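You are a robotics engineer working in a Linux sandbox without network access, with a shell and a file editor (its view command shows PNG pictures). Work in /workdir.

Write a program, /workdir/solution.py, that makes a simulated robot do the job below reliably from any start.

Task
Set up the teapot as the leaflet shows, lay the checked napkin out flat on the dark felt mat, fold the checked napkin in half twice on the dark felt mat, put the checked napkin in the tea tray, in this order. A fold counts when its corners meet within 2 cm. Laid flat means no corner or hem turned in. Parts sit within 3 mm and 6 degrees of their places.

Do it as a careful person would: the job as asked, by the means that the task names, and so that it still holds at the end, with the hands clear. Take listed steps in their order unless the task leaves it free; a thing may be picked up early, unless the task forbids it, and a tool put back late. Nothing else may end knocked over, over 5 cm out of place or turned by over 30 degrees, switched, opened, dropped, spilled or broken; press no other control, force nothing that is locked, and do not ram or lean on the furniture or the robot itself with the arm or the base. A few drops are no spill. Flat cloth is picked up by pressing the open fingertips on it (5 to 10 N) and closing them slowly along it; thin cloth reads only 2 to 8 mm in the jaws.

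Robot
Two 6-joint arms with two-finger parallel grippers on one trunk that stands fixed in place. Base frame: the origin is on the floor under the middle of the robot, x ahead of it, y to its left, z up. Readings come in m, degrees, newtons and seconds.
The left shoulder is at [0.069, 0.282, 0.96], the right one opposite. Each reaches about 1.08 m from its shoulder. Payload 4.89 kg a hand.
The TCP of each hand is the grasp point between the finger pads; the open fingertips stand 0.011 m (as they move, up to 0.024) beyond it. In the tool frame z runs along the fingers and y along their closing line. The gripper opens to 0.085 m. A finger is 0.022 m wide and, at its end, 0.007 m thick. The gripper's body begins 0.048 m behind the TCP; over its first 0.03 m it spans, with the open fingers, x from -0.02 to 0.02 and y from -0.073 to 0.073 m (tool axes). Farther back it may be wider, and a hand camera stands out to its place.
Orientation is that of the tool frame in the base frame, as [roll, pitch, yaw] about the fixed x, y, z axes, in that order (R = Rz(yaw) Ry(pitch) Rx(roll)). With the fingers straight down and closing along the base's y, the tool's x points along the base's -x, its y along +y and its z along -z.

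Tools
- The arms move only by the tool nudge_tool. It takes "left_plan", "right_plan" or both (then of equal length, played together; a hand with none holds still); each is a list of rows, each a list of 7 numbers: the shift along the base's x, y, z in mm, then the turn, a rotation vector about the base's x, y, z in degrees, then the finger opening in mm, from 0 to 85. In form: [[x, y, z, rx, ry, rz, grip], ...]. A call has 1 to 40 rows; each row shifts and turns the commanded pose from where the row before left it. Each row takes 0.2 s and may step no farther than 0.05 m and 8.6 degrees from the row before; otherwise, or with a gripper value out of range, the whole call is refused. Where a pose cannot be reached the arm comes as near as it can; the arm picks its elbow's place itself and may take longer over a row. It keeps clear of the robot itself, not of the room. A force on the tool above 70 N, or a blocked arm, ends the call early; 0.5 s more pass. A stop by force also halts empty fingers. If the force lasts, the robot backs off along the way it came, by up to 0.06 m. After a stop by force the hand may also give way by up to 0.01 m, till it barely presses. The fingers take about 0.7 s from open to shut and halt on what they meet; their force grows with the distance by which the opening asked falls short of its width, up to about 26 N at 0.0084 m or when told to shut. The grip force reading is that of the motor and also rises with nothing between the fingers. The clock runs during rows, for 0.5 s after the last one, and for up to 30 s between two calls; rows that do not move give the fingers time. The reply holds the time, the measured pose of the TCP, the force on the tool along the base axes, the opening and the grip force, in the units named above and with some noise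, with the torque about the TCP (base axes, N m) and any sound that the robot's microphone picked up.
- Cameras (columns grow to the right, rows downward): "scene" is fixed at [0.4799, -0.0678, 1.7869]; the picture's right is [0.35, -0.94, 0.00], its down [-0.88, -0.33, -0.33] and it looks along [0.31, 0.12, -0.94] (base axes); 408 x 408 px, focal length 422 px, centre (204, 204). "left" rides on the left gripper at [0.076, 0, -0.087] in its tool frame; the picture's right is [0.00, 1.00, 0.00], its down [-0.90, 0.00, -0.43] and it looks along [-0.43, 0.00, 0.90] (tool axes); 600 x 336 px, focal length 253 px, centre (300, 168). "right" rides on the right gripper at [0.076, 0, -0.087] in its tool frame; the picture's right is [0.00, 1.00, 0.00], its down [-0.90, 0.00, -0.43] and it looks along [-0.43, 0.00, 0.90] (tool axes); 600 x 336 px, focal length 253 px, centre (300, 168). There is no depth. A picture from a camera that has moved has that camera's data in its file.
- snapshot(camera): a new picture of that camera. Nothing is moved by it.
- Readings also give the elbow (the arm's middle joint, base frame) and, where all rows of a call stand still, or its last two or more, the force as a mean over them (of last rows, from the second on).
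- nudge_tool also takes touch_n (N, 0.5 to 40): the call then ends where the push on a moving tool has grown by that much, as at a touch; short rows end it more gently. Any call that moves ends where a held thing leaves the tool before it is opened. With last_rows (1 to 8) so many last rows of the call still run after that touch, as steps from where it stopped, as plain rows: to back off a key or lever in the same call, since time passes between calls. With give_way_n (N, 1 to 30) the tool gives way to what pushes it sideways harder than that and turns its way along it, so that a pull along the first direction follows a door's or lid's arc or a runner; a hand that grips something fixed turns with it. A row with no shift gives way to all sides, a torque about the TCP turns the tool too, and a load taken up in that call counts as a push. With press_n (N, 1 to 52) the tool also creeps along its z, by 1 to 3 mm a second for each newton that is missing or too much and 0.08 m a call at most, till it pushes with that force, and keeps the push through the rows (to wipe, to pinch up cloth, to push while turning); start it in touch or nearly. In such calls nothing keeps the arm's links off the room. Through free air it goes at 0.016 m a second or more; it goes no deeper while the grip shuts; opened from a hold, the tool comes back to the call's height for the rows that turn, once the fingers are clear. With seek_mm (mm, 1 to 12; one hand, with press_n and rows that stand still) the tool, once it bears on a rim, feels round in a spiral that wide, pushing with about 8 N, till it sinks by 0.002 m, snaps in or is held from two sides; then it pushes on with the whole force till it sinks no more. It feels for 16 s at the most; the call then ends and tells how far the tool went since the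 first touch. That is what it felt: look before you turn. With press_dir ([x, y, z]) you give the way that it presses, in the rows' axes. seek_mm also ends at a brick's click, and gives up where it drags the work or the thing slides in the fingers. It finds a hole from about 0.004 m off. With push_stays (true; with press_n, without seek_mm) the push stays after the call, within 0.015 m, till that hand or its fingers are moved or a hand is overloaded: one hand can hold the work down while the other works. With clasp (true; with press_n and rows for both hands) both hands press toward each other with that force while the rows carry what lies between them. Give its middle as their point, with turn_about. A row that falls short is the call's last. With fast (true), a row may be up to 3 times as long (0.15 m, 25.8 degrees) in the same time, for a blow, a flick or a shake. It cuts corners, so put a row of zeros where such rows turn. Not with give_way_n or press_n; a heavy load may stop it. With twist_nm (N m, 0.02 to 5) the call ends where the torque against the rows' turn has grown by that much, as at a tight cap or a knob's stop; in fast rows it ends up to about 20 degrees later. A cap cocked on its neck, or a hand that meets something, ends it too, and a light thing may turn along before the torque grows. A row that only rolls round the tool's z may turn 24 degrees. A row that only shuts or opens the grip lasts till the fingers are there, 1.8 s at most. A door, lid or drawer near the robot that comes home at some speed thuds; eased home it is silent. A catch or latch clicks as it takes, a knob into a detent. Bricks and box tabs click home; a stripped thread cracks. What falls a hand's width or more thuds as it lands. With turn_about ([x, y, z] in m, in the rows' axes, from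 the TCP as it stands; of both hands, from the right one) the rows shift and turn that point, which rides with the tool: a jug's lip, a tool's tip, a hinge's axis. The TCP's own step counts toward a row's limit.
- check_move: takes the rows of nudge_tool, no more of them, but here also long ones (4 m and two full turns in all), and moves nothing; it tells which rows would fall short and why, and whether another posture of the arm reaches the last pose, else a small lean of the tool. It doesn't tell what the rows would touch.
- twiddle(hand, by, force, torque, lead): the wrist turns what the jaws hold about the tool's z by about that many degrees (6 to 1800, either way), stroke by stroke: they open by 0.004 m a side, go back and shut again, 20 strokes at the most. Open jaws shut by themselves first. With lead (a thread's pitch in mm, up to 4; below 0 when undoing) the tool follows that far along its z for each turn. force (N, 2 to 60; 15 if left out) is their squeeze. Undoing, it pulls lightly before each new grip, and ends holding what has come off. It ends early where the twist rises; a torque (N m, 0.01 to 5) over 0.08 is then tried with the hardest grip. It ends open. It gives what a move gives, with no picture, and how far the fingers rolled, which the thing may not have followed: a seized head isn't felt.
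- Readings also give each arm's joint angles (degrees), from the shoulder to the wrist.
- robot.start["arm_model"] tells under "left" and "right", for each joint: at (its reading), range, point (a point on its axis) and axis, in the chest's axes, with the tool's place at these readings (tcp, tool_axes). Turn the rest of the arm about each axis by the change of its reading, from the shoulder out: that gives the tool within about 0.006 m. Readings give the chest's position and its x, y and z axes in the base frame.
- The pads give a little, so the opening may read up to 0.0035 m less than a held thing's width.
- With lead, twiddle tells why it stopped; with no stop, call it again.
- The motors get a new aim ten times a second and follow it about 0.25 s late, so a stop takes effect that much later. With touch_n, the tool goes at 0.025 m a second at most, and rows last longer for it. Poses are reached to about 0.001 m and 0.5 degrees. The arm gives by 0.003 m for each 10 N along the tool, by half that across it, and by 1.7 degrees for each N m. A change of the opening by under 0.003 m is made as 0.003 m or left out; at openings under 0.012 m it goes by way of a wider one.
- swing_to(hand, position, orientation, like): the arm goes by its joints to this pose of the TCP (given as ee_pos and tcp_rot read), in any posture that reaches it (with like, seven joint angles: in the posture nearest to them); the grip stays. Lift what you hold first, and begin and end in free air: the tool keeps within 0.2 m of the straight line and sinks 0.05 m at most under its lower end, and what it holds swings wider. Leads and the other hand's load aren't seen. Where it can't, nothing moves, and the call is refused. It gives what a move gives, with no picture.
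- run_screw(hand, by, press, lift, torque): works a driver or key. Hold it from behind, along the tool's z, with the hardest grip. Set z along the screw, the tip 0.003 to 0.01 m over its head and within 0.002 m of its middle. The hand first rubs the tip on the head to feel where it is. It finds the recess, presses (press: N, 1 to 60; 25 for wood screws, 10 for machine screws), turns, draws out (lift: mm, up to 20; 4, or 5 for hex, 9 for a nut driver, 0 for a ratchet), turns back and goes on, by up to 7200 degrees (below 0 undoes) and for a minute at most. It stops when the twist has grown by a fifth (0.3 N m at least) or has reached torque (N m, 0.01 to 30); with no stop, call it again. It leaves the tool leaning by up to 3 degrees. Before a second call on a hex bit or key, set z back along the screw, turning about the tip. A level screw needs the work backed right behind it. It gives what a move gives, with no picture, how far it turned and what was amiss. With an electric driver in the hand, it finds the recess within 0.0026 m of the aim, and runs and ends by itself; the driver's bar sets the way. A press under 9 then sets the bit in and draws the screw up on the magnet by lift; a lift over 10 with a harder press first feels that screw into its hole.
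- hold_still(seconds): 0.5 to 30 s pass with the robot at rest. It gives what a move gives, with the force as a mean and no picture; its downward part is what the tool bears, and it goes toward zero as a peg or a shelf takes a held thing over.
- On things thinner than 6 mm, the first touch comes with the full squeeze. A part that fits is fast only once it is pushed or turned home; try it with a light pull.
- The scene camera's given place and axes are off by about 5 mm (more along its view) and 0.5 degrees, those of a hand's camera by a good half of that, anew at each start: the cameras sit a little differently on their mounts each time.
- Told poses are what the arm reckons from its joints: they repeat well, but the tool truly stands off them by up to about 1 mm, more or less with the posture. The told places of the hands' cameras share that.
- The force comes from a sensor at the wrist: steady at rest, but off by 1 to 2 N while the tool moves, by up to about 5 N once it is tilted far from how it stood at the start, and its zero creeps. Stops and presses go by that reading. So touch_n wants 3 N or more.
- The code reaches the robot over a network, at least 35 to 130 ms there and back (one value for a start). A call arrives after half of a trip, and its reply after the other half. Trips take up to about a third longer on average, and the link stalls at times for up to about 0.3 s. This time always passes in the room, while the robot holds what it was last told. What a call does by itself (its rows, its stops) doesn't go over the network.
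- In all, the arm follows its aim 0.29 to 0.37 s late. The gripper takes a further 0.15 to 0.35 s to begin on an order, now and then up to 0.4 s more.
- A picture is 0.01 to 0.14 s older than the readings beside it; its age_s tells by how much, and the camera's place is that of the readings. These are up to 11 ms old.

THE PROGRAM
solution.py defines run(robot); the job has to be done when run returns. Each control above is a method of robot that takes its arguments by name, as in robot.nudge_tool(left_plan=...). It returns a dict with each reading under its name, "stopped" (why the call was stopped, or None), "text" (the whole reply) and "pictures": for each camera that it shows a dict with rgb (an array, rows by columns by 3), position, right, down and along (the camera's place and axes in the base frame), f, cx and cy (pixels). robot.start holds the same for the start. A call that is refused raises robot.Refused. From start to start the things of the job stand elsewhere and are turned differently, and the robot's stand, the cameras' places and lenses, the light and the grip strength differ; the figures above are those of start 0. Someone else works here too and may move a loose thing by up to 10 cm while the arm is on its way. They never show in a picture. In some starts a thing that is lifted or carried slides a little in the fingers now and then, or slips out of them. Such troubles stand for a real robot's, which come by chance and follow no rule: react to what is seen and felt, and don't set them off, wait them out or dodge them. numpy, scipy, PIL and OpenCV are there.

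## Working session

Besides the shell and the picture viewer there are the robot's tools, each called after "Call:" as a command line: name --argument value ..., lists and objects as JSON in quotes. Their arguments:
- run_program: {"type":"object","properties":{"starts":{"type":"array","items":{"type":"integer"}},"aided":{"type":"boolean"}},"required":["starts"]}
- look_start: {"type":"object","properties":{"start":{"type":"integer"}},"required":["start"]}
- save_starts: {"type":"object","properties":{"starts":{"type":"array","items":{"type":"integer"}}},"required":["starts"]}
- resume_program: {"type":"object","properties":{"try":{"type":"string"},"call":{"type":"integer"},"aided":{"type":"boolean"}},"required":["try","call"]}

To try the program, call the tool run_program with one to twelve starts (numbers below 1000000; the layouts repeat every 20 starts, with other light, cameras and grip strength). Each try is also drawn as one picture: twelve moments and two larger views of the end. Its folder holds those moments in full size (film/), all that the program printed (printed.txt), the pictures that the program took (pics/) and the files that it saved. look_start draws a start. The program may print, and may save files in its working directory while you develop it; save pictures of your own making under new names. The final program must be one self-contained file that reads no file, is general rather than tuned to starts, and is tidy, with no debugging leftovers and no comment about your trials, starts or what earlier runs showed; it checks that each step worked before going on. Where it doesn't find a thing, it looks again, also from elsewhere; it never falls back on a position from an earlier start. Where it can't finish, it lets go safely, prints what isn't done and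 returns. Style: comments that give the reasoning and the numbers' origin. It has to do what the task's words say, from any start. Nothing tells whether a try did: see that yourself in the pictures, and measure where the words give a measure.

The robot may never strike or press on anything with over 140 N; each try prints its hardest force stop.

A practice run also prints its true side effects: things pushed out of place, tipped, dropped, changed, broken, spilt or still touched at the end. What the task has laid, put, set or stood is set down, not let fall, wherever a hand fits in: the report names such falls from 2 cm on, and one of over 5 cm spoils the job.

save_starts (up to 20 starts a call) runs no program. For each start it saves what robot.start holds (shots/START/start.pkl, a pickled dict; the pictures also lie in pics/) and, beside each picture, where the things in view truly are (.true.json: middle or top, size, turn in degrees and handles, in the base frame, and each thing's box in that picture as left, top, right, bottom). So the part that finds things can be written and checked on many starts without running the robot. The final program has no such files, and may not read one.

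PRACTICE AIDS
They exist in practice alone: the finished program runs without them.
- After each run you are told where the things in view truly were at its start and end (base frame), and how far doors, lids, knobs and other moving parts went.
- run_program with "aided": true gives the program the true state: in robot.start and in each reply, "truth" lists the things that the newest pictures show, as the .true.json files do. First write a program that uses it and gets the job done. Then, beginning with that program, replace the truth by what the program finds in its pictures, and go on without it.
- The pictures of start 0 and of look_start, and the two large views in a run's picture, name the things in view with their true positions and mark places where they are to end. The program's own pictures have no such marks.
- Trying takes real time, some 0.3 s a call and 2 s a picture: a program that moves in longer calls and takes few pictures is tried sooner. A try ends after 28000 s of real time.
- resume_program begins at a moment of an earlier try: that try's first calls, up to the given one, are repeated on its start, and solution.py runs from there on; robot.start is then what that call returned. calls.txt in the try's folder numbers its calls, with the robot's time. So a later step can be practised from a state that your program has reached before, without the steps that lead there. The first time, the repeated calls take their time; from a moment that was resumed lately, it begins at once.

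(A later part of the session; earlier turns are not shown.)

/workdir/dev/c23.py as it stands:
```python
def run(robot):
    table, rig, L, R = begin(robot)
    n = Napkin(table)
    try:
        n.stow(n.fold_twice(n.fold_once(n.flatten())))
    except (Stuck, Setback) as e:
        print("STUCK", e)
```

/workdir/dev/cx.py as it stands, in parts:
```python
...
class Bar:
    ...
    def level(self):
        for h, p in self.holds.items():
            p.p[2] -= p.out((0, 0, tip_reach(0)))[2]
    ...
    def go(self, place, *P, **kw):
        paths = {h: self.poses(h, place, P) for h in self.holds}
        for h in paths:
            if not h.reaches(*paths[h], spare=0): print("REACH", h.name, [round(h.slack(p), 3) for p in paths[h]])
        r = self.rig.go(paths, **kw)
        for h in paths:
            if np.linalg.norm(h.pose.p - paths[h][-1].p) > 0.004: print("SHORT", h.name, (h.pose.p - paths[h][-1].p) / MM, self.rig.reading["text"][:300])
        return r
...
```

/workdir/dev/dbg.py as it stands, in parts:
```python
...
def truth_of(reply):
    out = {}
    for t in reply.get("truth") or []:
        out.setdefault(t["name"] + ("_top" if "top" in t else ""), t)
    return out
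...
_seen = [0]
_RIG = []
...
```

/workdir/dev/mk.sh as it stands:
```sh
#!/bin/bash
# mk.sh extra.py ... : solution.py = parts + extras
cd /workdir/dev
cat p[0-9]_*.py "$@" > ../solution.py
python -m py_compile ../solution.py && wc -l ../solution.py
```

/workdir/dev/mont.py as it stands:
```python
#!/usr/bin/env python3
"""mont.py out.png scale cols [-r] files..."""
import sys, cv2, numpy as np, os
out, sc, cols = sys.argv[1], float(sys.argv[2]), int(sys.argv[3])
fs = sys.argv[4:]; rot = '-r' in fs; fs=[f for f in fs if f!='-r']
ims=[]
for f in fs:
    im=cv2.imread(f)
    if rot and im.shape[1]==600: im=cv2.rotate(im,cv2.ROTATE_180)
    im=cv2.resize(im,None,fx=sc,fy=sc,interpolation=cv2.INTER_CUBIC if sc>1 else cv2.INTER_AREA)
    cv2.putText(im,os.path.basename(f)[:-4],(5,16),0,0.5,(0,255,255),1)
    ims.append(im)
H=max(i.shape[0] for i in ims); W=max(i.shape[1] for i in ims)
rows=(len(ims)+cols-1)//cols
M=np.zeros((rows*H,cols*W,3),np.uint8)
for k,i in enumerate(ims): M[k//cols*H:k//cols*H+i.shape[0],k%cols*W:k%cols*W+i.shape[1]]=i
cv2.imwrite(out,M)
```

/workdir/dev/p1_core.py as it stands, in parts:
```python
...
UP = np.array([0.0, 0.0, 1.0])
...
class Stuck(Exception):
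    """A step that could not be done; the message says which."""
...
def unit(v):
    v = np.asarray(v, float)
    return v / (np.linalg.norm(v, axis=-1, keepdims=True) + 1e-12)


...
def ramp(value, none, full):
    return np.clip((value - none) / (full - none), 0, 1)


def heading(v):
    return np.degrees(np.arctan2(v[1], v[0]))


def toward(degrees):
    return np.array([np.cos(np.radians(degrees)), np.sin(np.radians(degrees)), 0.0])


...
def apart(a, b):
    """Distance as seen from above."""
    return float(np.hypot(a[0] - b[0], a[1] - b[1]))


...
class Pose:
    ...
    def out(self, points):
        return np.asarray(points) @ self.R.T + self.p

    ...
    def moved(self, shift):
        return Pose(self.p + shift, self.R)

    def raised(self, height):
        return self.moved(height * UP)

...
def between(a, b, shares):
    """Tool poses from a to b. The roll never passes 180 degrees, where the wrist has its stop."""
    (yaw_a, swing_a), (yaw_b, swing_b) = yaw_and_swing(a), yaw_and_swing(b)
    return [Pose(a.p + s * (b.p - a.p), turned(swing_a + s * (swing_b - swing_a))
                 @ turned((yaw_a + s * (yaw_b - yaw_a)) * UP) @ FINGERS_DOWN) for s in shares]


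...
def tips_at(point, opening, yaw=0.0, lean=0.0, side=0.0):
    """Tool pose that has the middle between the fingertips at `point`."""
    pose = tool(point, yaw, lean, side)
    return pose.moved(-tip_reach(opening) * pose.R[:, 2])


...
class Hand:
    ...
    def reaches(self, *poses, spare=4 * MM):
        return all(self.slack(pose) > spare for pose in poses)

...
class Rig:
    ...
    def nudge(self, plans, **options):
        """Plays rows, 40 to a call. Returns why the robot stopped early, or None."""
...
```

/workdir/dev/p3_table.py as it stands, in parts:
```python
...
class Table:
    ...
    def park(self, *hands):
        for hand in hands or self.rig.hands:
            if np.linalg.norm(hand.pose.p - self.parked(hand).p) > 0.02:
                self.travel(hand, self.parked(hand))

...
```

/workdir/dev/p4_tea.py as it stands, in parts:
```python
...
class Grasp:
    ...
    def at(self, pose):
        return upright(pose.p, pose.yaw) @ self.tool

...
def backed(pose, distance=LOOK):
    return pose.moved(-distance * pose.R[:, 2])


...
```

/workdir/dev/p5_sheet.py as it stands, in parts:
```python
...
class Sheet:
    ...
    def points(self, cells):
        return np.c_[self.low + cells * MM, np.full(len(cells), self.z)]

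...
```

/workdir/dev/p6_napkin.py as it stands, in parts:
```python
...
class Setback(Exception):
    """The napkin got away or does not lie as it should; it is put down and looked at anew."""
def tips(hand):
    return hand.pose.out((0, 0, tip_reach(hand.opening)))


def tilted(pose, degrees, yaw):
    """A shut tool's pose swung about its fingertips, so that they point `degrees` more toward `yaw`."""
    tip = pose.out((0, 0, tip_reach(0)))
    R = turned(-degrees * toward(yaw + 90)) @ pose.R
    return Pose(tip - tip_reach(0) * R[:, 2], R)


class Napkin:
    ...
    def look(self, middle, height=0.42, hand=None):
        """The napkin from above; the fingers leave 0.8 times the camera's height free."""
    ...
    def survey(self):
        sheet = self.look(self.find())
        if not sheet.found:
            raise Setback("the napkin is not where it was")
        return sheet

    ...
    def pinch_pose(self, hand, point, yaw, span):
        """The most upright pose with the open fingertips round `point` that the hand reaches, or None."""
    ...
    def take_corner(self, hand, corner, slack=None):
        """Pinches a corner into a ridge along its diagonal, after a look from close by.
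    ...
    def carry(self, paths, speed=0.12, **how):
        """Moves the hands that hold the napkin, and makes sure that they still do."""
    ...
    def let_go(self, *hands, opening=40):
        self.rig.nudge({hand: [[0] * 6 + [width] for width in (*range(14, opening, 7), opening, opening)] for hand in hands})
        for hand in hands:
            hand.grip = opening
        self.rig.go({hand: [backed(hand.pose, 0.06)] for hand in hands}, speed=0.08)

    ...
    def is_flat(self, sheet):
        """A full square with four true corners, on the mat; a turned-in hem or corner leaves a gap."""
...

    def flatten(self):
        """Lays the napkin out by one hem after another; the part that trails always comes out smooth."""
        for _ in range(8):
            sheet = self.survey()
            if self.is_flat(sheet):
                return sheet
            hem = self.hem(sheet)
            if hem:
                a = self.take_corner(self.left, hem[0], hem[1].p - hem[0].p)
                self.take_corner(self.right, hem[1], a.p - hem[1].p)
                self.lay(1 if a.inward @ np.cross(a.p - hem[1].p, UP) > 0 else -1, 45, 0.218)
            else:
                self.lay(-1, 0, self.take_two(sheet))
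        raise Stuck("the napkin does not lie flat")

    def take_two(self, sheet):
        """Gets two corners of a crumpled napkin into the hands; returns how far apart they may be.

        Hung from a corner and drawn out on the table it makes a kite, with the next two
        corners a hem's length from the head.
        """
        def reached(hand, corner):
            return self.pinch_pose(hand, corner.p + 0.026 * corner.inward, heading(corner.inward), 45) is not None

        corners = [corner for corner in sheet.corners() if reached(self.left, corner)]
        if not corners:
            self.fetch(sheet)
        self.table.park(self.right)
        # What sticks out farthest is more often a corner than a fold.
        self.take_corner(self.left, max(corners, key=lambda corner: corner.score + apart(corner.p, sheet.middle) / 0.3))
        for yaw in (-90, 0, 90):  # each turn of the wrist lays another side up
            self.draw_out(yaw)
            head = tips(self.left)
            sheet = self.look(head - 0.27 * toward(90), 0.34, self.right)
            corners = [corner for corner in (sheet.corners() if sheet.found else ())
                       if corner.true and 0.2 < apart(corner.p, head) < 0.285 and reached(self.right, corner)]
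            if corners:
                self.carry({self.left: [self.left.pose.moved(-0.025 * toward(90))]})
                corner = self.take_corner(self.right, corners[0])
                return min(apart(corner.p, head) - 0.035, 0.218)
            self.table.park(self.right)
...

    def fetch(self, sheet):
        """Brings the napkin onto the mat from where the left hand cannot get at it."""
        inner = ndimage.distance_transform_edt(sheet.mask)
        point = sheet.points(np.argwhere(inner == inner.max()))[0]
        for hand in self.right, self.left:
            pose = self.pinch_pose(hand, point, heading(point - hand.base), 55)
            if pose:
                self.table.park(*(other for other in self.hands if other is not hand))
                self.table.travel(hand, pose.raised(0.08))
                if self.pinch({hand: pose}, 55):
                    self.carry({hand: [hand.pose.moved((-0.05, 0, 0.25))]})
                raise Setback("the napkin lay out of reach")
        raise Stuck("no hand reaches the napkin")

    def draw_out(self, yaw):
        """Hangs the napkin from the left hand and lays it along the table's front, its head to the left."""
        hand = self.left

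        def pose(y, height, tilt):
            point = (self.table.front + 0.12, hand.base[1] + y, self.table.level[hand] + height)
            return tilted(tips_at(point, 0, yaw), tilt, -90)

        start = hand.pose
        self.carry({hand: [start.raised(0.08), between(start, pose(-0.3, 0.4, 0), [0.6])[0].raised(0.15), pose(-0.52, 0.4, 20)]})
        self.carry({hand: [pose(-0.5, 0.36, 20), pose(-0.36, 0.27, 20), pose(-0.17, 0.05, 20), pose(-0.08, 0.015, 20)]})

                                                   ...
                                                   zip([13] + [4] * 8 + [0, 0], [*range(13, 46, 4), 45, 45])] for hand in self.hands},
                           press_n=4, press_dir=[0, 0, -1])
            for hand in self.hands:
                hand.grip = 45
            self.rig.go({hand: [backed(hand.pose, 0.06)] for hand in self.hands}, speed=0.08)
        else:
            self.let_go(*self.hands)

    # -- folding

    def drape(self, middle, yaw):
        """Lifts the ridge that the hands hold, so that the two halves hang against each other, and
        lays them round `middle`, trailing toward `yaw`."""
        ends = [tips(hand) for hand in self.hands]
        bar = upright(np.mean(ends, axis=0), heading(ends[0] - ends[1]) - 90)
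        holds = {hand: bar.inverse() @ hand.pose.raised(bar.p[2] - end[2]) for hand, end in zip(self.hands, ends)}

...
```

View /workdir/v/a.png

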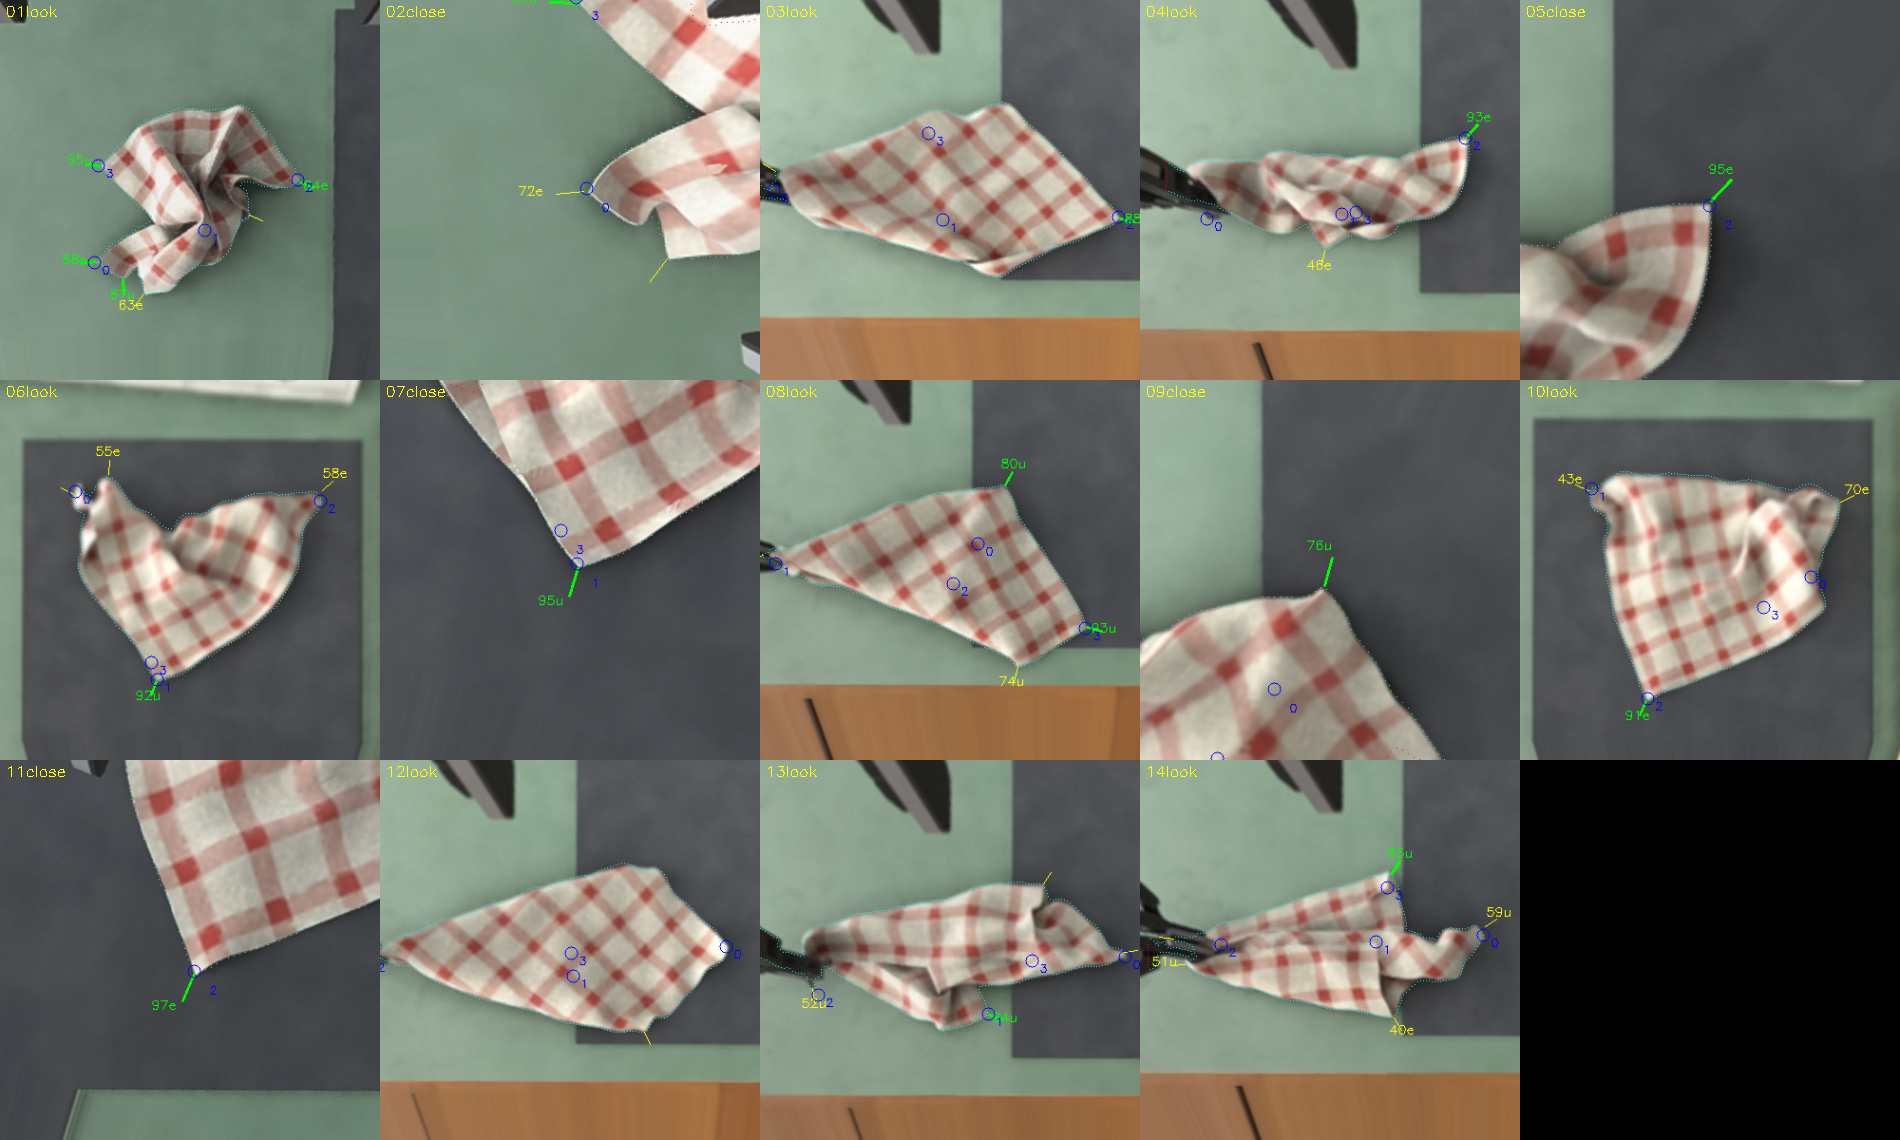

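View /workdir/runs/034_start1/film.png

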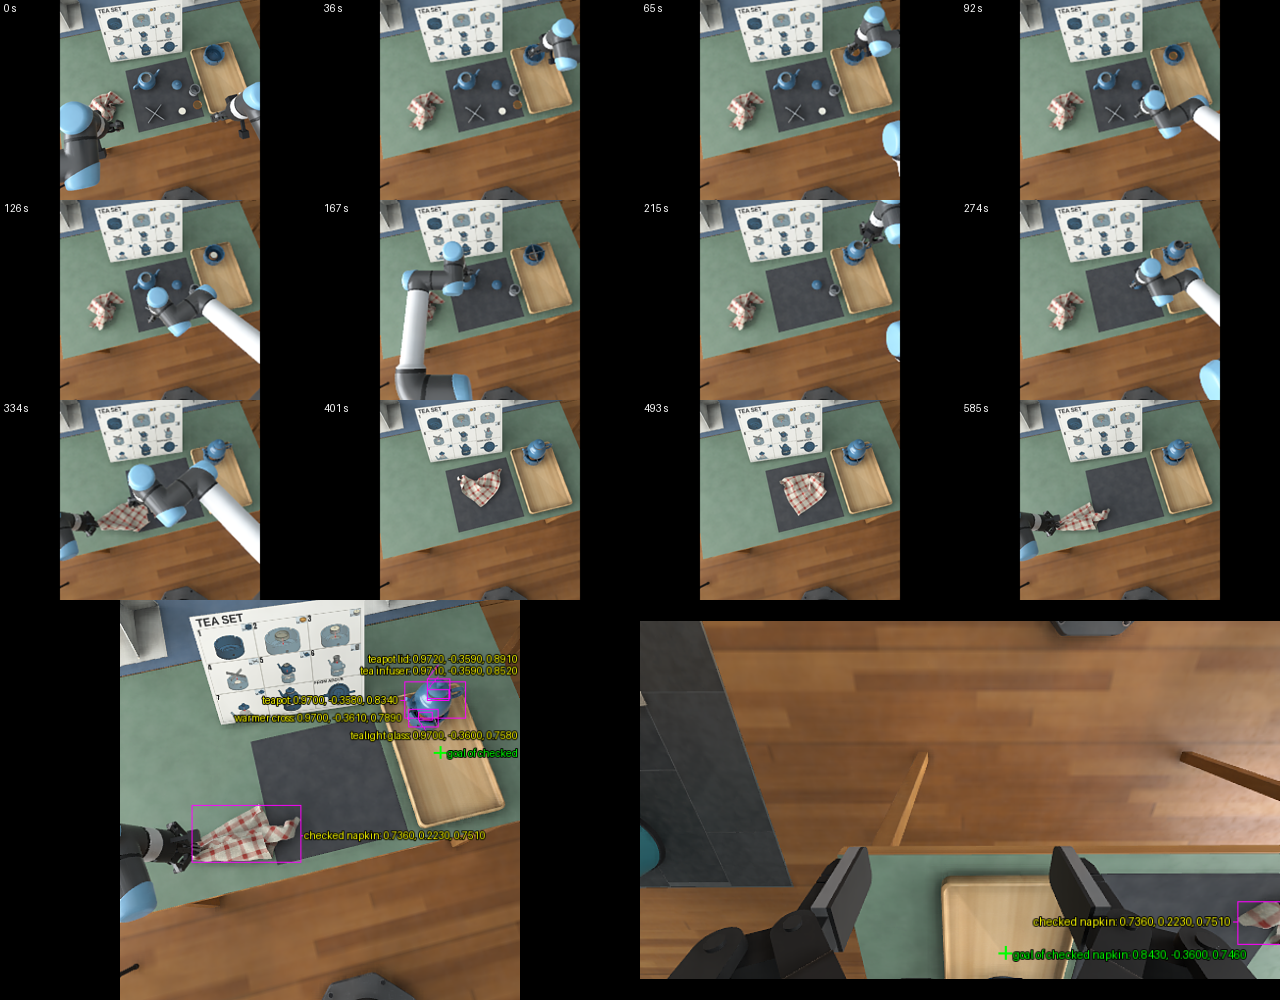

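```bash
cd /workdir/dev; python - <<'E'
s=open('p6_napkin.py').read()
a=s.index('    def flatten(self):'); b=s.index('    def fetch(self, sheet):')
new='''    def flatten(self):
        """Lays the napkin out by one hem after another; the part that trails always comes out smooth."""
        for _ in range(6):
            sheet = self.survey()
            if self.is_flat(sheet):
                return sheet
            hem = self.hem(sheet)
            if hem:
                a = self.take_corner(self.left, hem[0], hem[1].p - hem[0].p)
                self.take_corner(self.right, hem[1], a.p - hem[1].p)
                self.lay(1 if a.inward @ np.cross(a.p - hem[1].p, UP) > 0 else -1)
            else:
                self.take_hem(sheet)
                self.lay(1)
        raise Stuck("the napkin does not lie flat")

    def gets_at(self, hand, corner):
        return self.pinch_pose(hand, corner.p + 0.026 * corner.inward, heading(corner.inward), 45) is not None

    def farthest(self, hand, near, *held):
        """Looks round `near` for the corner that lies farthest from the held points."""
        sheet = self.look(near, 0.34, hand)
        corners = [corner for corner in (sheet.corners() if sheet.found else ()) if self.gets_at(hand, corner)]
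        if not corners:
            raise Setback("no corner shows")
        return max(corners, key=lambda corner: min(apart(corner.p, point) for point in held) + 0.06 * corner.score)

    def take_hem(self, sheet):
        """Gets two neighbouring corners of a crumpled napkin into the hands.

        Drawn out by one corner it makes a kite, whose tail is the opposite corner. Hung from
        both it makes a triangle, whose tip is a neighbour of each.
        """
        left, right = self.hands
        corners = [corner for corner in sheet.corners() if self.gets_at(left, corner)]
        if not corners:
            self.fetch(sheet)
        self.table.park(right)
        # What sticks out farthest is more often a corner than a fold.
        self.take_corner(left, max(corners, key=lambda corner: corner.score + apart(corner.p, sheet.middle) / 0.3))
        self.draw_out()
        head = tips(left)
        tail = self.farthest(right, head - 0.29 * toward(90), head)
        self.carry({left: [left.pose.moved(-0.02 * toward(90))]})
        tail = self.take_corner(right, tail)
        self.hang(-1, 0, min(apart(tail.p, head) - 0.03, 0.3), [(0, 0.24), (0.16, 0.24)],
                  [(0.14, 0.19), (0.07, 0.13), (-0.03, 0.04), (-0.07, 0.012)])
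        ends = tips(left), tips(right)
        self.let_go(left)
        tip = self.farthest(left, np.mean(ends, axis=0) - 0.13 * toward(0), *ends)
        self.carry({right: [right.pose.moved(0.015 * unit(at(tip.p - ends[1], 0)))]})
        self.take_corner(left, tip, ends[1] - tip.p)

'''
s=s[:a]+new+s[b:]
a=s.index('    def draw_out(self, yaw):'); b=s.index('    # -- folding')
new='''    def draw_out(self):
        """Hangs the napkin from the left hand and lays it along the table's front, its head to the left."""
        hand = self.left

        def pose(y, height, tilt):
            point = (self.table.front + 0.13, hand.base[1] + y, self.table.level[hand] + height)
            return tips_at(point, 0, -90, tilt)

        start = hand.pose
        self.carry({hand: [start.raised(0.08), between(start, pose(-0.3, 0.4, 0), [0.6])[0].raised(0.15), pose(-0.52, 0.4, 20)]})
        self.carry({hand: [pose(-0.5, 0.36, 20), pose(-0.36, 0.27, 20), pose(-0.17, 0.05, 20), pose(-0.08, 0.015, 20)]})

    def hang(self, way, splay, spacing, *legs):
        """Lifts the napkin with both hands and lays it on the mat, trailing toward x times `way`.

        splay: the angle between the held line and the pinched ridges; legs: lists of
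        (how far the hands are from the mat's middle in the trailing direction, their height).
        """
        def pose(hand, x, height):
            point = at(self.mat.p + (way * x - 0.014, hand.side * spacing / 2, 0), self.table.level[hand] + height)
            upright_pose = tips_at(point, 0, -hand.side * (90 - way * splay))
            least = 40 * ramp(point[0] - self.mat.p[0], -0.1, 0.15) * (height > 0.1)
            poses = [tilted(upright_pose, tilt, 0) for tilt in np.arange(least, 50, 5)]
            return next((pose for pose in poses if hand.reaches(pose, pose.raised(0.05))), poses[-1])

        inward = unit(at(tips(self.right) - tips(self.left), 0)) * 0.008
        self.carry({hand: [hand.pose.moved(hand.side * inward + 0.06 * UP)] for hand in self.hands}, speed=0.08)
        for leg in legs:
            self.carry({hand: [pose(hand, *stop) for stop in leg] for hand in self.hands})
            snap("hang")

    def lay(self, way):
        self.hang(way, 45, 0.218, [(0, 0.3), (0.18, 0.28)],
                  [(0.165, 0.25), (0.075, 0.18), (-0.075, 0.04), (-0.11, 0.012), (-0.112, 0.003)])
        # The pinch in reverse: pressed on the cloth, the fingers smooth their ridges out.
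        outward = {hand: unit((-way, hand.side, 0)) for hand in self.hands}
        self.rig.nudge({hand: [[0] * 7] * 4 + [[*outward[hand] * step / 2, 0, 0, 0, width] for step, width in
                                               zip([13] + [4] * 8 + [0, 0], [*range(13, 46, 4), 45, 45])] for hand in self.hands},
                       press_n=4, press_dir=[0, 0, -1])
        snap("unpinch", "left", "right")
        for hand in self.hands:
            hand.grip = 45
        self.rig.go({hand: [backed(hand.pose, 0.06)] for hand in self.hands}, speed=0.08)

'''
s=s[:a]+new+s[b:]
open('p6_napkin.py','w').write(s)
d=open('dbg.py').read()
d+='''
def snap(label, *cams):
    rig = _RIG[1]
    for cam in cams or ("scene",):
        _seen[0] += 1; name = "%02d%s" % (_seen[0], label)
        r = rig.robot.snapshot(camera=cam)
        im = r["pictures"][cam]["rgb"][:, :, ::-1]
        if cam == "scene": im = cv2.resize(im[90:330, 70:310], (400, 400), interpolation=cv2.INTER_CUBIC)
        else: im = im[::-1, ::-1][:, 100:500]
        cv2.imwrite(name + ".png", im)
        t = truth_of(r).get("checked napkin")
        if t and "own_corners" in t and cam == (cams or ("scene",))[0]:
            print(name, "t", rig.reading["time_s"], "open", t["lies_open"], "K", (np.array(t["own_corners"]) * 1000).round().astype(int).tolist(), "tips", [(tips(h) * 1000).round().astype(int).tolist() for h in rig.hands], "w", [round(h.opening, 1) for h in rig.hands])
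'''
open('dbg.py','w').write(d)
E
./mk.sh dbg.py cx.py c23.py
```

```text
1927 ../solution.py
```

Call:
resume_program --try "009_start1" --call 171 --aided true

```text
start 1: the program ran to its end; ended at 654 s after 193 calls; force stops 0; side effects: wj napkin is still touched; picture: runs/035_start1/film.png
truly, at the start (base frame, m): tealight glass middle [0.716, -0.19, 0.749], turned 104.0 degrees; tealight middle [0.701, -0.1, 0.751], turned 128.0 degrees; warmer cross middle [0.724, 0.044, 0.75], turned -48.0 degrees; teapot middle [0.907, 0.044, 0.781], turned 112.0 degrees; tea infuser middle [0.791, -0.19, 0.773], turned -86.0 degrees; teapot lid middle [0.853, -0.113, 0.759], turned 176.0 degrees; checked napkin middle [0.797, 0.299, 0.758], its own corners [[0.742, 0.395, 0.757], [0.775, 0.283, 0.741], [0.828, 0.185, 0.741], [0.843, 0.395, 0.741]], 33% lying open; dark felt mat top [0.828, -0.03, 0.743], turned 180.0 degrees; tea tray top [0.843, -0.36, 0.746], turned 180.0 degrees; tea tray middle [0.843, -0.36, 0.752], turned -90.0 degrees
truly, at the end (base frame, m): teapot middle [0.97, -0.358, 0.834], turned -90.0 degrees; teapot lid middle [0.972, -0.359, 0.891], turned 159.0 degrees; checked napkin middle [0.83, -0.022, 0.752], its own corners [[0.704, -0.111, 0.758], [0.861, -0.148, 0.744], [0.774, 0.072, 0.75], [0.812, 0.035, 0.744]], 45% lying open; dark felt mat top [0.828, -0.03, 0.743], turned 180.0 degrees; tea tray middle [0.843, -0.36, 0.752], turned -90.0 degrees; tea warmer middle [0.971, -0.36, 0.768], turned -90.0 degrees; tea set leaflet middle [1.158, 0.004, 0.873], turned -95.0 degrees
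7], [627, -146, 913]] tips [[654, 76, 983], [654, -138, 981]] w [2.0, 2.5]
18hang t 481.0 open 0.38 K [[704, 26, 744], [883, 96, 744], [821, -87, 753], [803, -136, 755]] tips [[884, 77, 754], [883, -139, 754]] w [2.0, 2.5]
19look t 490.3 open 0.38 top 0.774 K [[707, 26, 744], [886, 87, 744], [821, -89, 754], [801, -134, 753]] near 188.0 all 237.0
20close t 494.5 open 0.37 top 0.774 K [[707, 26, 744], [886, 87, 744], [819, -87, 753], [798, -132, 750]] near 187.0 all 236.0
shut [('left', 2.0, 21.0)]
21hang t 511.9 open 0.17 K [[970, 97, 1027], [1068, 16, 880], [1024, -57, 978], [998, -110, 930]] tips [[994, 78, 1023], [994, -140, 1021]] w [2.0, 2.5]
22hang t 516.4 open 0.35 K [[688, 97, 764], [883, -16, 777], [751, -65, 752], [794, -129, 748]] tips [[703, 78, 746], [702, -140, 746]] w [2.0, 2.5]
23unpinch t 520.3 open 0.39 K [[694, 110, 752], [860, -31, 776], [736, -64, 750], [787, -122, 748]] tips [[687, 93, 743], [686, -156, 745]] w [45.9, 45.1]
25look t 532.7 open 0.39 top 0.777 K [[692, 110, 752], [860, -34, 777], [736, -64, 750], [788, -121, 746]] near 179.0 all 250.0
flat? 0.389 [0.2319 0.2384] 0.105 True 0 136.828 0
26close t 542.3 open 0.39 top 0.777 K [[692, 110, 752], [860, -34, 777], [736, -64, 750], [788, -121, 746]] near 179.0 all 250.0
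shut [('left', 2.5, 20.8)]
27look t 572.5 open 0.26 top 0.78 K [[803, 148, 744], [717, 123, 744], [714, 255, 743], [744, 296, 741]] near 90.0 all 175.0
28close t 578.1 open 0.26 top 0.779 K [[802, 148, 744], [716, 123, 744], [715, 254, 743], [743, 292, 741]] near 90.0 all 171.0
shut [('right', 2.8, 20.7)]
29hang t 596.7 open 0.14 K [[640, -100, 799], [648, -149, 966], [628, 59, 878], [672, 36, 910]] tips [[654, 64, 981], [654, -127, 981]] w [2.5, 2.8]
30hang t 600.5 open 0.46 K [[703, -112, 754], [875, -149, 744], [775, 74, 748], [812, 36, 744]] tips [[884, 64, 754], [884, -126, 753]] w [2.5, 2.8]
31look t 609.6 open 0.47 top 0.78 K [[703, -112, 754], [875, -149, 744], [775, 72, 750], [812, 35, 744]] near 176.0 all 243.0
32close t 612.9 open 0.45 top 0.78 K [[704, -111, 758], [861, -148, 744], [774, 72, 750], [812, 35, 744]] near 162.0 all 237.0
shut [('left', 0.0, 17.0)]
33close t 627.4 open 0.45 top 0.78 K [[704, -111, 758], [861, -148, 744], [774, 72, 750], [812, 35, 744]] near 162.0 all 237.0
shut [('left', 0.0, 15.0)]
34close t 642.0 open 0.45 top 0.78 K [[704, -111, 758], [861, -148, 744], [774, 72, 750], [812, 35, 744]] near 162.0 all 237.0
shut [('left', 0.0, 15.8)]
STUCK a corner could not be pinched up
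```

```bash
cd /workdir/runs/035_start1; ls [0-9][0-9]*.png | wc -l; python ../../dev/mont.py /workdir/v/a.png 0.8 6 $(ls [0-9][0-9]*.png | head -30)
```

```text
34
```

View /workdir/v/a.png

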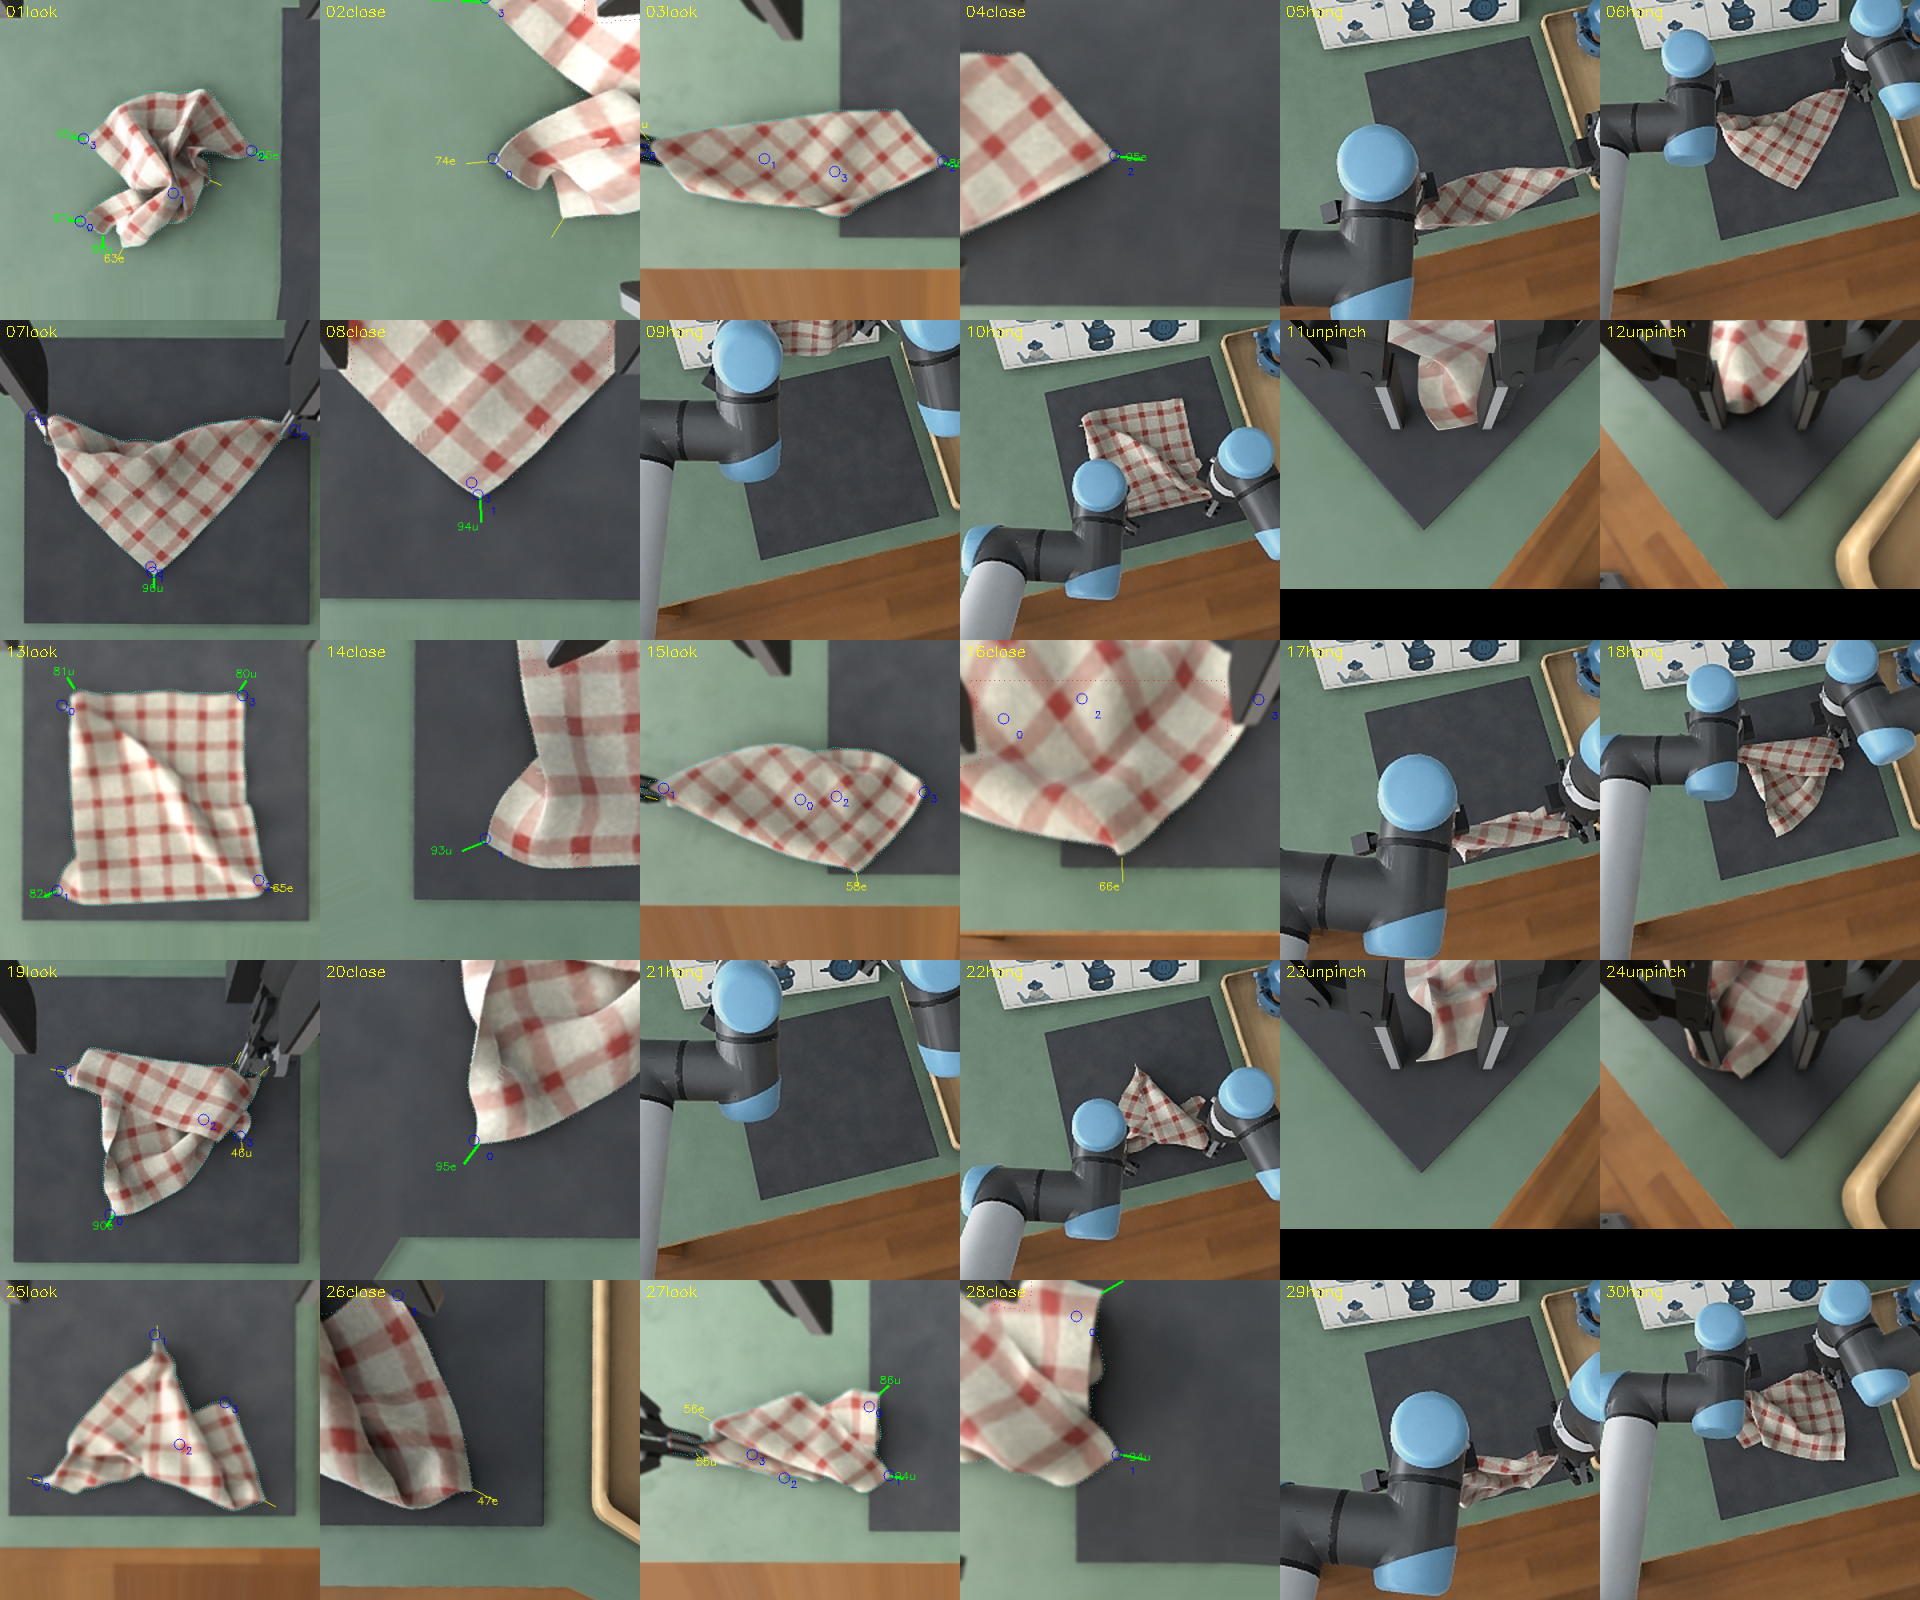

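```bash
cd /workdir/runs/035_start1; head -30 printed.txt; sed -n 171,290p calls.txt | cut -c1-110; ls pics | head -50
```

```text
01look t 300.8 open 0.33 top 0.807 K [[742, 395, 757], [775, 283, 741], [828, 185, 741], [843, 395, 741]] near 111.0 all 227.0
flat? 0.321 [0.1622 0.2277] 0.074 False 4 45.807 0
02close t 305.5 open 0.33 top 0.807 K [[742, 395, 757], [775, 283, 741], [828, 185, 741], [843, 395, 741]] near 111.0 all 227.0
shut [('left', 2.8, 18.7)]
03look t 335.7 open 0.4 top 0.797 K [[745, 352, 786], [747, 244, 740], [743, 19, 744], [730, 155, 742]] near 137.0 all 336.0
04close t 341.2 open 0.39 top 0.799 K [[745, 332, 787], [747, 244, 740], [743, 19, 744], [730, 155, 742]] near 137.0 all 316.0
shut [('right', 2.5, 8.6)]
05hang t 364.4 open 0.24 K [[655, 117, 1014], [631, 9, 828], [653, -187, 981], [665, 0, 828]] tips [[653, 116, 983], [653, -177, 982]] w [2.8, 2.5]
06hang t 368.2 open 0.41 K [[886, 116, 785], [709, -15, 757], [884, -188, 751], [717, -11, 750]] tips [[884, 115, 754], [884, -178, 753]] w [2.8, 2.5]
07look t 376.4 open 0.42 top 0.781 K [[888, 121, 772], [709, -15, 757], [884, -188, 751], [717, -12, 749]] near 243.0 all 310.0
08close t 380.3 open 0.41 top 0.781 K [[888, 121, 772], [708, -15, 756], [873, -178, 751], [717, -11, 749]] near 229.0 all 300.0
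shut [('left', 2.0, 21.0)]
09hang t 397.6 open 0.14 K [[958, 56, 852], [1015, 89, 1002], [988, -145, 1016], [1019, -129, 815]] tips [[993, 75, 1023], [993, -138, 1022]] w [2.0, 2.8]
10hang t 402.0 open 0.67 K [[914, 96, 757], [704, 99, 754], [697, -147, 743], [925, -128, 744]] tips [[704, 77, 746], [704, -140, 745]] w [1.7, 2.8]
11unpinch t 405.8 open 0.77 K [[908, 94, 760], [684, 105, 746], [697, -147, 743], [928, -127, 744]] tips [[688, 95, 744], [689, -157, 745]] w [45.1, 44.8]
13look t 418.2 open 0.76 top 0.775 K [[908, 94, 759], [684, 104, 745], [697, -147, 744], [928, -127, 744]] near 232.0 all 336.0
flat? 0.779 [0.266 0.27 ] 0.033 True 3 90.0 0
14close t 426.9 open 0.76 top 0.775 K [[908, 94, 759], [684, 104, 745], [697, -147, 744], [928, -127, 744]] near 232.0 all 336.0
shut [('left', 2.0, 20.3)]
15look t 454.8 open 0.43 top 0.788 K [[741, 184, 741], [755, 356, 741], [741, 134, 756], [749, 28, 746]] near 173.0 all 328.0
16close t 458.8 open 0.42 top 0.788 K [[741, 185, 741], [752, 337, 741], [741, 134, 756], [749, 28, 746]] near 152.0 all 309.0
shut [('right', 2.5, 17.2)]
17hang t 477.2 open 0.18 K [[660, 14, 789], [665, 92, 962], [679, -109, 897], [627, -146, 913]] tips [[654, 76, 983], [654, -138, 981]] w [2.0, 2.5]
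18hang t 481.0 open 0.38 K [[704, 26, 744], [883, 96, 744], [821, -87, 753], [803, -136, 755]] tips [[884, 77, 754], [883, -139, 754]] w [2.0, 2.5]
19look t 490.3 open 0.38 top 0.774 K [[707, 26, 744], [886, 87, 744], [821, -89, 754], [801, -134, 753]] near 188.0 all 237.0
20close t 494.5 open 0.37 top 0.774 K [[707, 26, 744], [886, 87, 744], [819, -87, 753], [798, -132, 750]] near 187.0 all 236.0
shut [('left', 2.0, 21.0)]
21hang t 511.9 open 0.17 K [[970, 97, 1027], [1068, 16, 880], [1024, -57, 978], [998, -110, 930]] tips [[994, 78, 1023], [994, -140, 1021]] w [2.0, 2.5]
22hang t 516.4 open 0.35 K [[688, 97, 764], [883, -16, 777], [751, -65, 752], [794, -129, 748]] tips [[703, 78, 746], [702, -140, 746]] w [2.0, 2.5]
23unpinch t 520.3 open 0.39 K [[694, 110, 752], [860, -31, 776], [736, -64, 750], [787, -122, 748]] tips [[687, 93, 743], [686, -156, 745]] w [45.9, 45.1]
171 295.2 s nudge_tool
172 296.2 s hold_still
173 296.3 s snapshot
174 299.7 s nudge_tool
175 300.8 s nudge_tool
176 300.8 s snapshot
177 302.2 s nudge_tool
178 305.5 s nudge_tool
179 305.6 s snapshot
180 307.4 s nudge_tool
181 308.3 s nudge_tool
182 309.8 s nudge_tool
183 315.1 s nudge_tool
184 316.2 s nudge_tool
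185 317.9 s nudge_tool
186 325.1 s nudge_tool
187 331.0 s nudge_tool
188 334.6 s nudge_tool
189 335.7 s nudge_tool
190 335.7 s snapshot
191 337.0 s nudge_tool
192 338.1 s nudge_tool
193 341.2 s nudge_tool
194 341.3 s snapshot
195 343.0 s nudge_tool
196 344.2 s nudge_tool
197 345.7 s nudge_tool
198 351.0 s nudge_tool
199 352.1 s nudge_tool
200 357.9 s nudge_tool
201 359.6 s nudge_tool
202 364.4 s nudge_tool
203 364.4 s snapshot
204 368.2 s nudge_tool
205 368.2 s snapshot
206 370.4 s nudge_tool
207 372.0 s nudge_tool
208 375.3 s nudge_tool
209 376.4 s nudge_tool
210 376.4 s snapshot
211 377.7 s nudge_tool
212 378.8 s nudge_tool
213 380.3 s nudge_tool
214 380.4 s snapshot
215 382.0 s nudge_tool
216 383.1 s nudge_tool
217 384.6 s nudge_tool
218 388.3 s nudge_tool
219 389.4 s nudge_tool
220 391.1 s nudge_tool
221 392.8 s nudge_tool
222 397.6 s nudge_tool
223 397.6 s snapshot
224 402.0 s nudge_tool
225 402.0 s snapshot
226 405.8 s nudge_tool
227 405.8 s snapshot
228 405.9 s snapshot
229 407.4 s nudge_tool
230 410.4 s nudge_tool
231 413.3 s nudge_tool
232 413.3 s snapshot
233 417.1 s nudge_tool
234 418.2 s nudge_tool
235 418.2 s snapshot
236 421.9 s nudge_tool
237 423.6 s nudge_tool
238 426.9 s nudge_tool
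239 426.9 s snapshot
240 428.7 s nudge_tool
241 429.6 s nudge_tool
242 431.1 s nudge_tool
243 435.4 s nudge_tool
244 436.5 s nudge_tool
245 438.3 s nudge_tool
246 444.2 s nudge_tool
247 450.1 s nudge_tool
248 453.7 s nudge_tool
249 454.8 s nudge_tool
250 454.9 s snapshot
251 456.1 s nudge_tool
252 457.2 s nudge_tool
253 458.8 s nudge_tool
254 458.8 s snapshot
255 460.4 s nudge_tool
256 461.5 s nudge_tool
257 463.0 s nudge_tool
258 467.7 s nudge_tool
259 468.8 s nudge_tool
260 470.3 s nudge_tool
261 472.1 s nudge_tool
262 477.2 s nudge_tool
263 477.2 s snapshot
264 481.0 s nudge_tool
265 481.1 s snapshot
266 484.4 s nudge_tool
267 485.9 s nudge_tool
268 489.2 s nudge_tool
269 490.3 s nudge_tool
270 490.4 s snapshot
271 491.7 s nudge_tool
272 492.8 s nudge_tool
273 494.5 s nudge_tool
274 494.5 s snapshot
275 496.3 s nudge_tool
276 497.4 s nudge_tool
277 498.9 s nudge_tool
278 502.7 s nudge_tool
279 503.8 s nudge_tool
280 505.5 s nudge_tool
281 507.2 s nudge_tool
282 511.9 s nudge_tool
283 512.0 s snapshot
284 516.4 s nudge_tool
285 516.6 s snapshot
286 520.3 s nudge_tool
287 520.3 s snapshot
288 520.4 s snapshot
289 521.9 s nudge_tool
290 524.9 s nudge_tool
204_scene.json
204_scene.png
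207_left.json
207_left.png
210_left.json
210_left.png
223_right.json
223_right.png
227_right.json
227_right.png
237_scene.json
237_scene.png
239_scene.json
239_scene.png
244_left.json
244_left.png
248_left.json
248_left.png
258_scene.json
258_scene.png
260_scene.json
260_scene.png
262_left.json
262_left.png
263_right.json
263_right.png
267_scene.json
267_scene.png
270_right.json
270_right.png
274_left.json
274_left.png
286_right.json
286_right.png
291_right.json
291_right.png
300_scene.json
300_scene.png
302_scene.json
302_scene.png
307_left.json
307_left.png
311_left.json
311_left.png
321_scene.json
321_scene.png
323_scene.json
323_scene.png
325_left.json
325_left.png
```

```bash
cd /workdir/runs/035_start1; python ../../dev/mont.py /workdir/v/a.png 1.5 3 09hang.png 10hang.png 13look.png 11unpinch.png 12unpinch.png 15look.png
```

```text
(no output)
```

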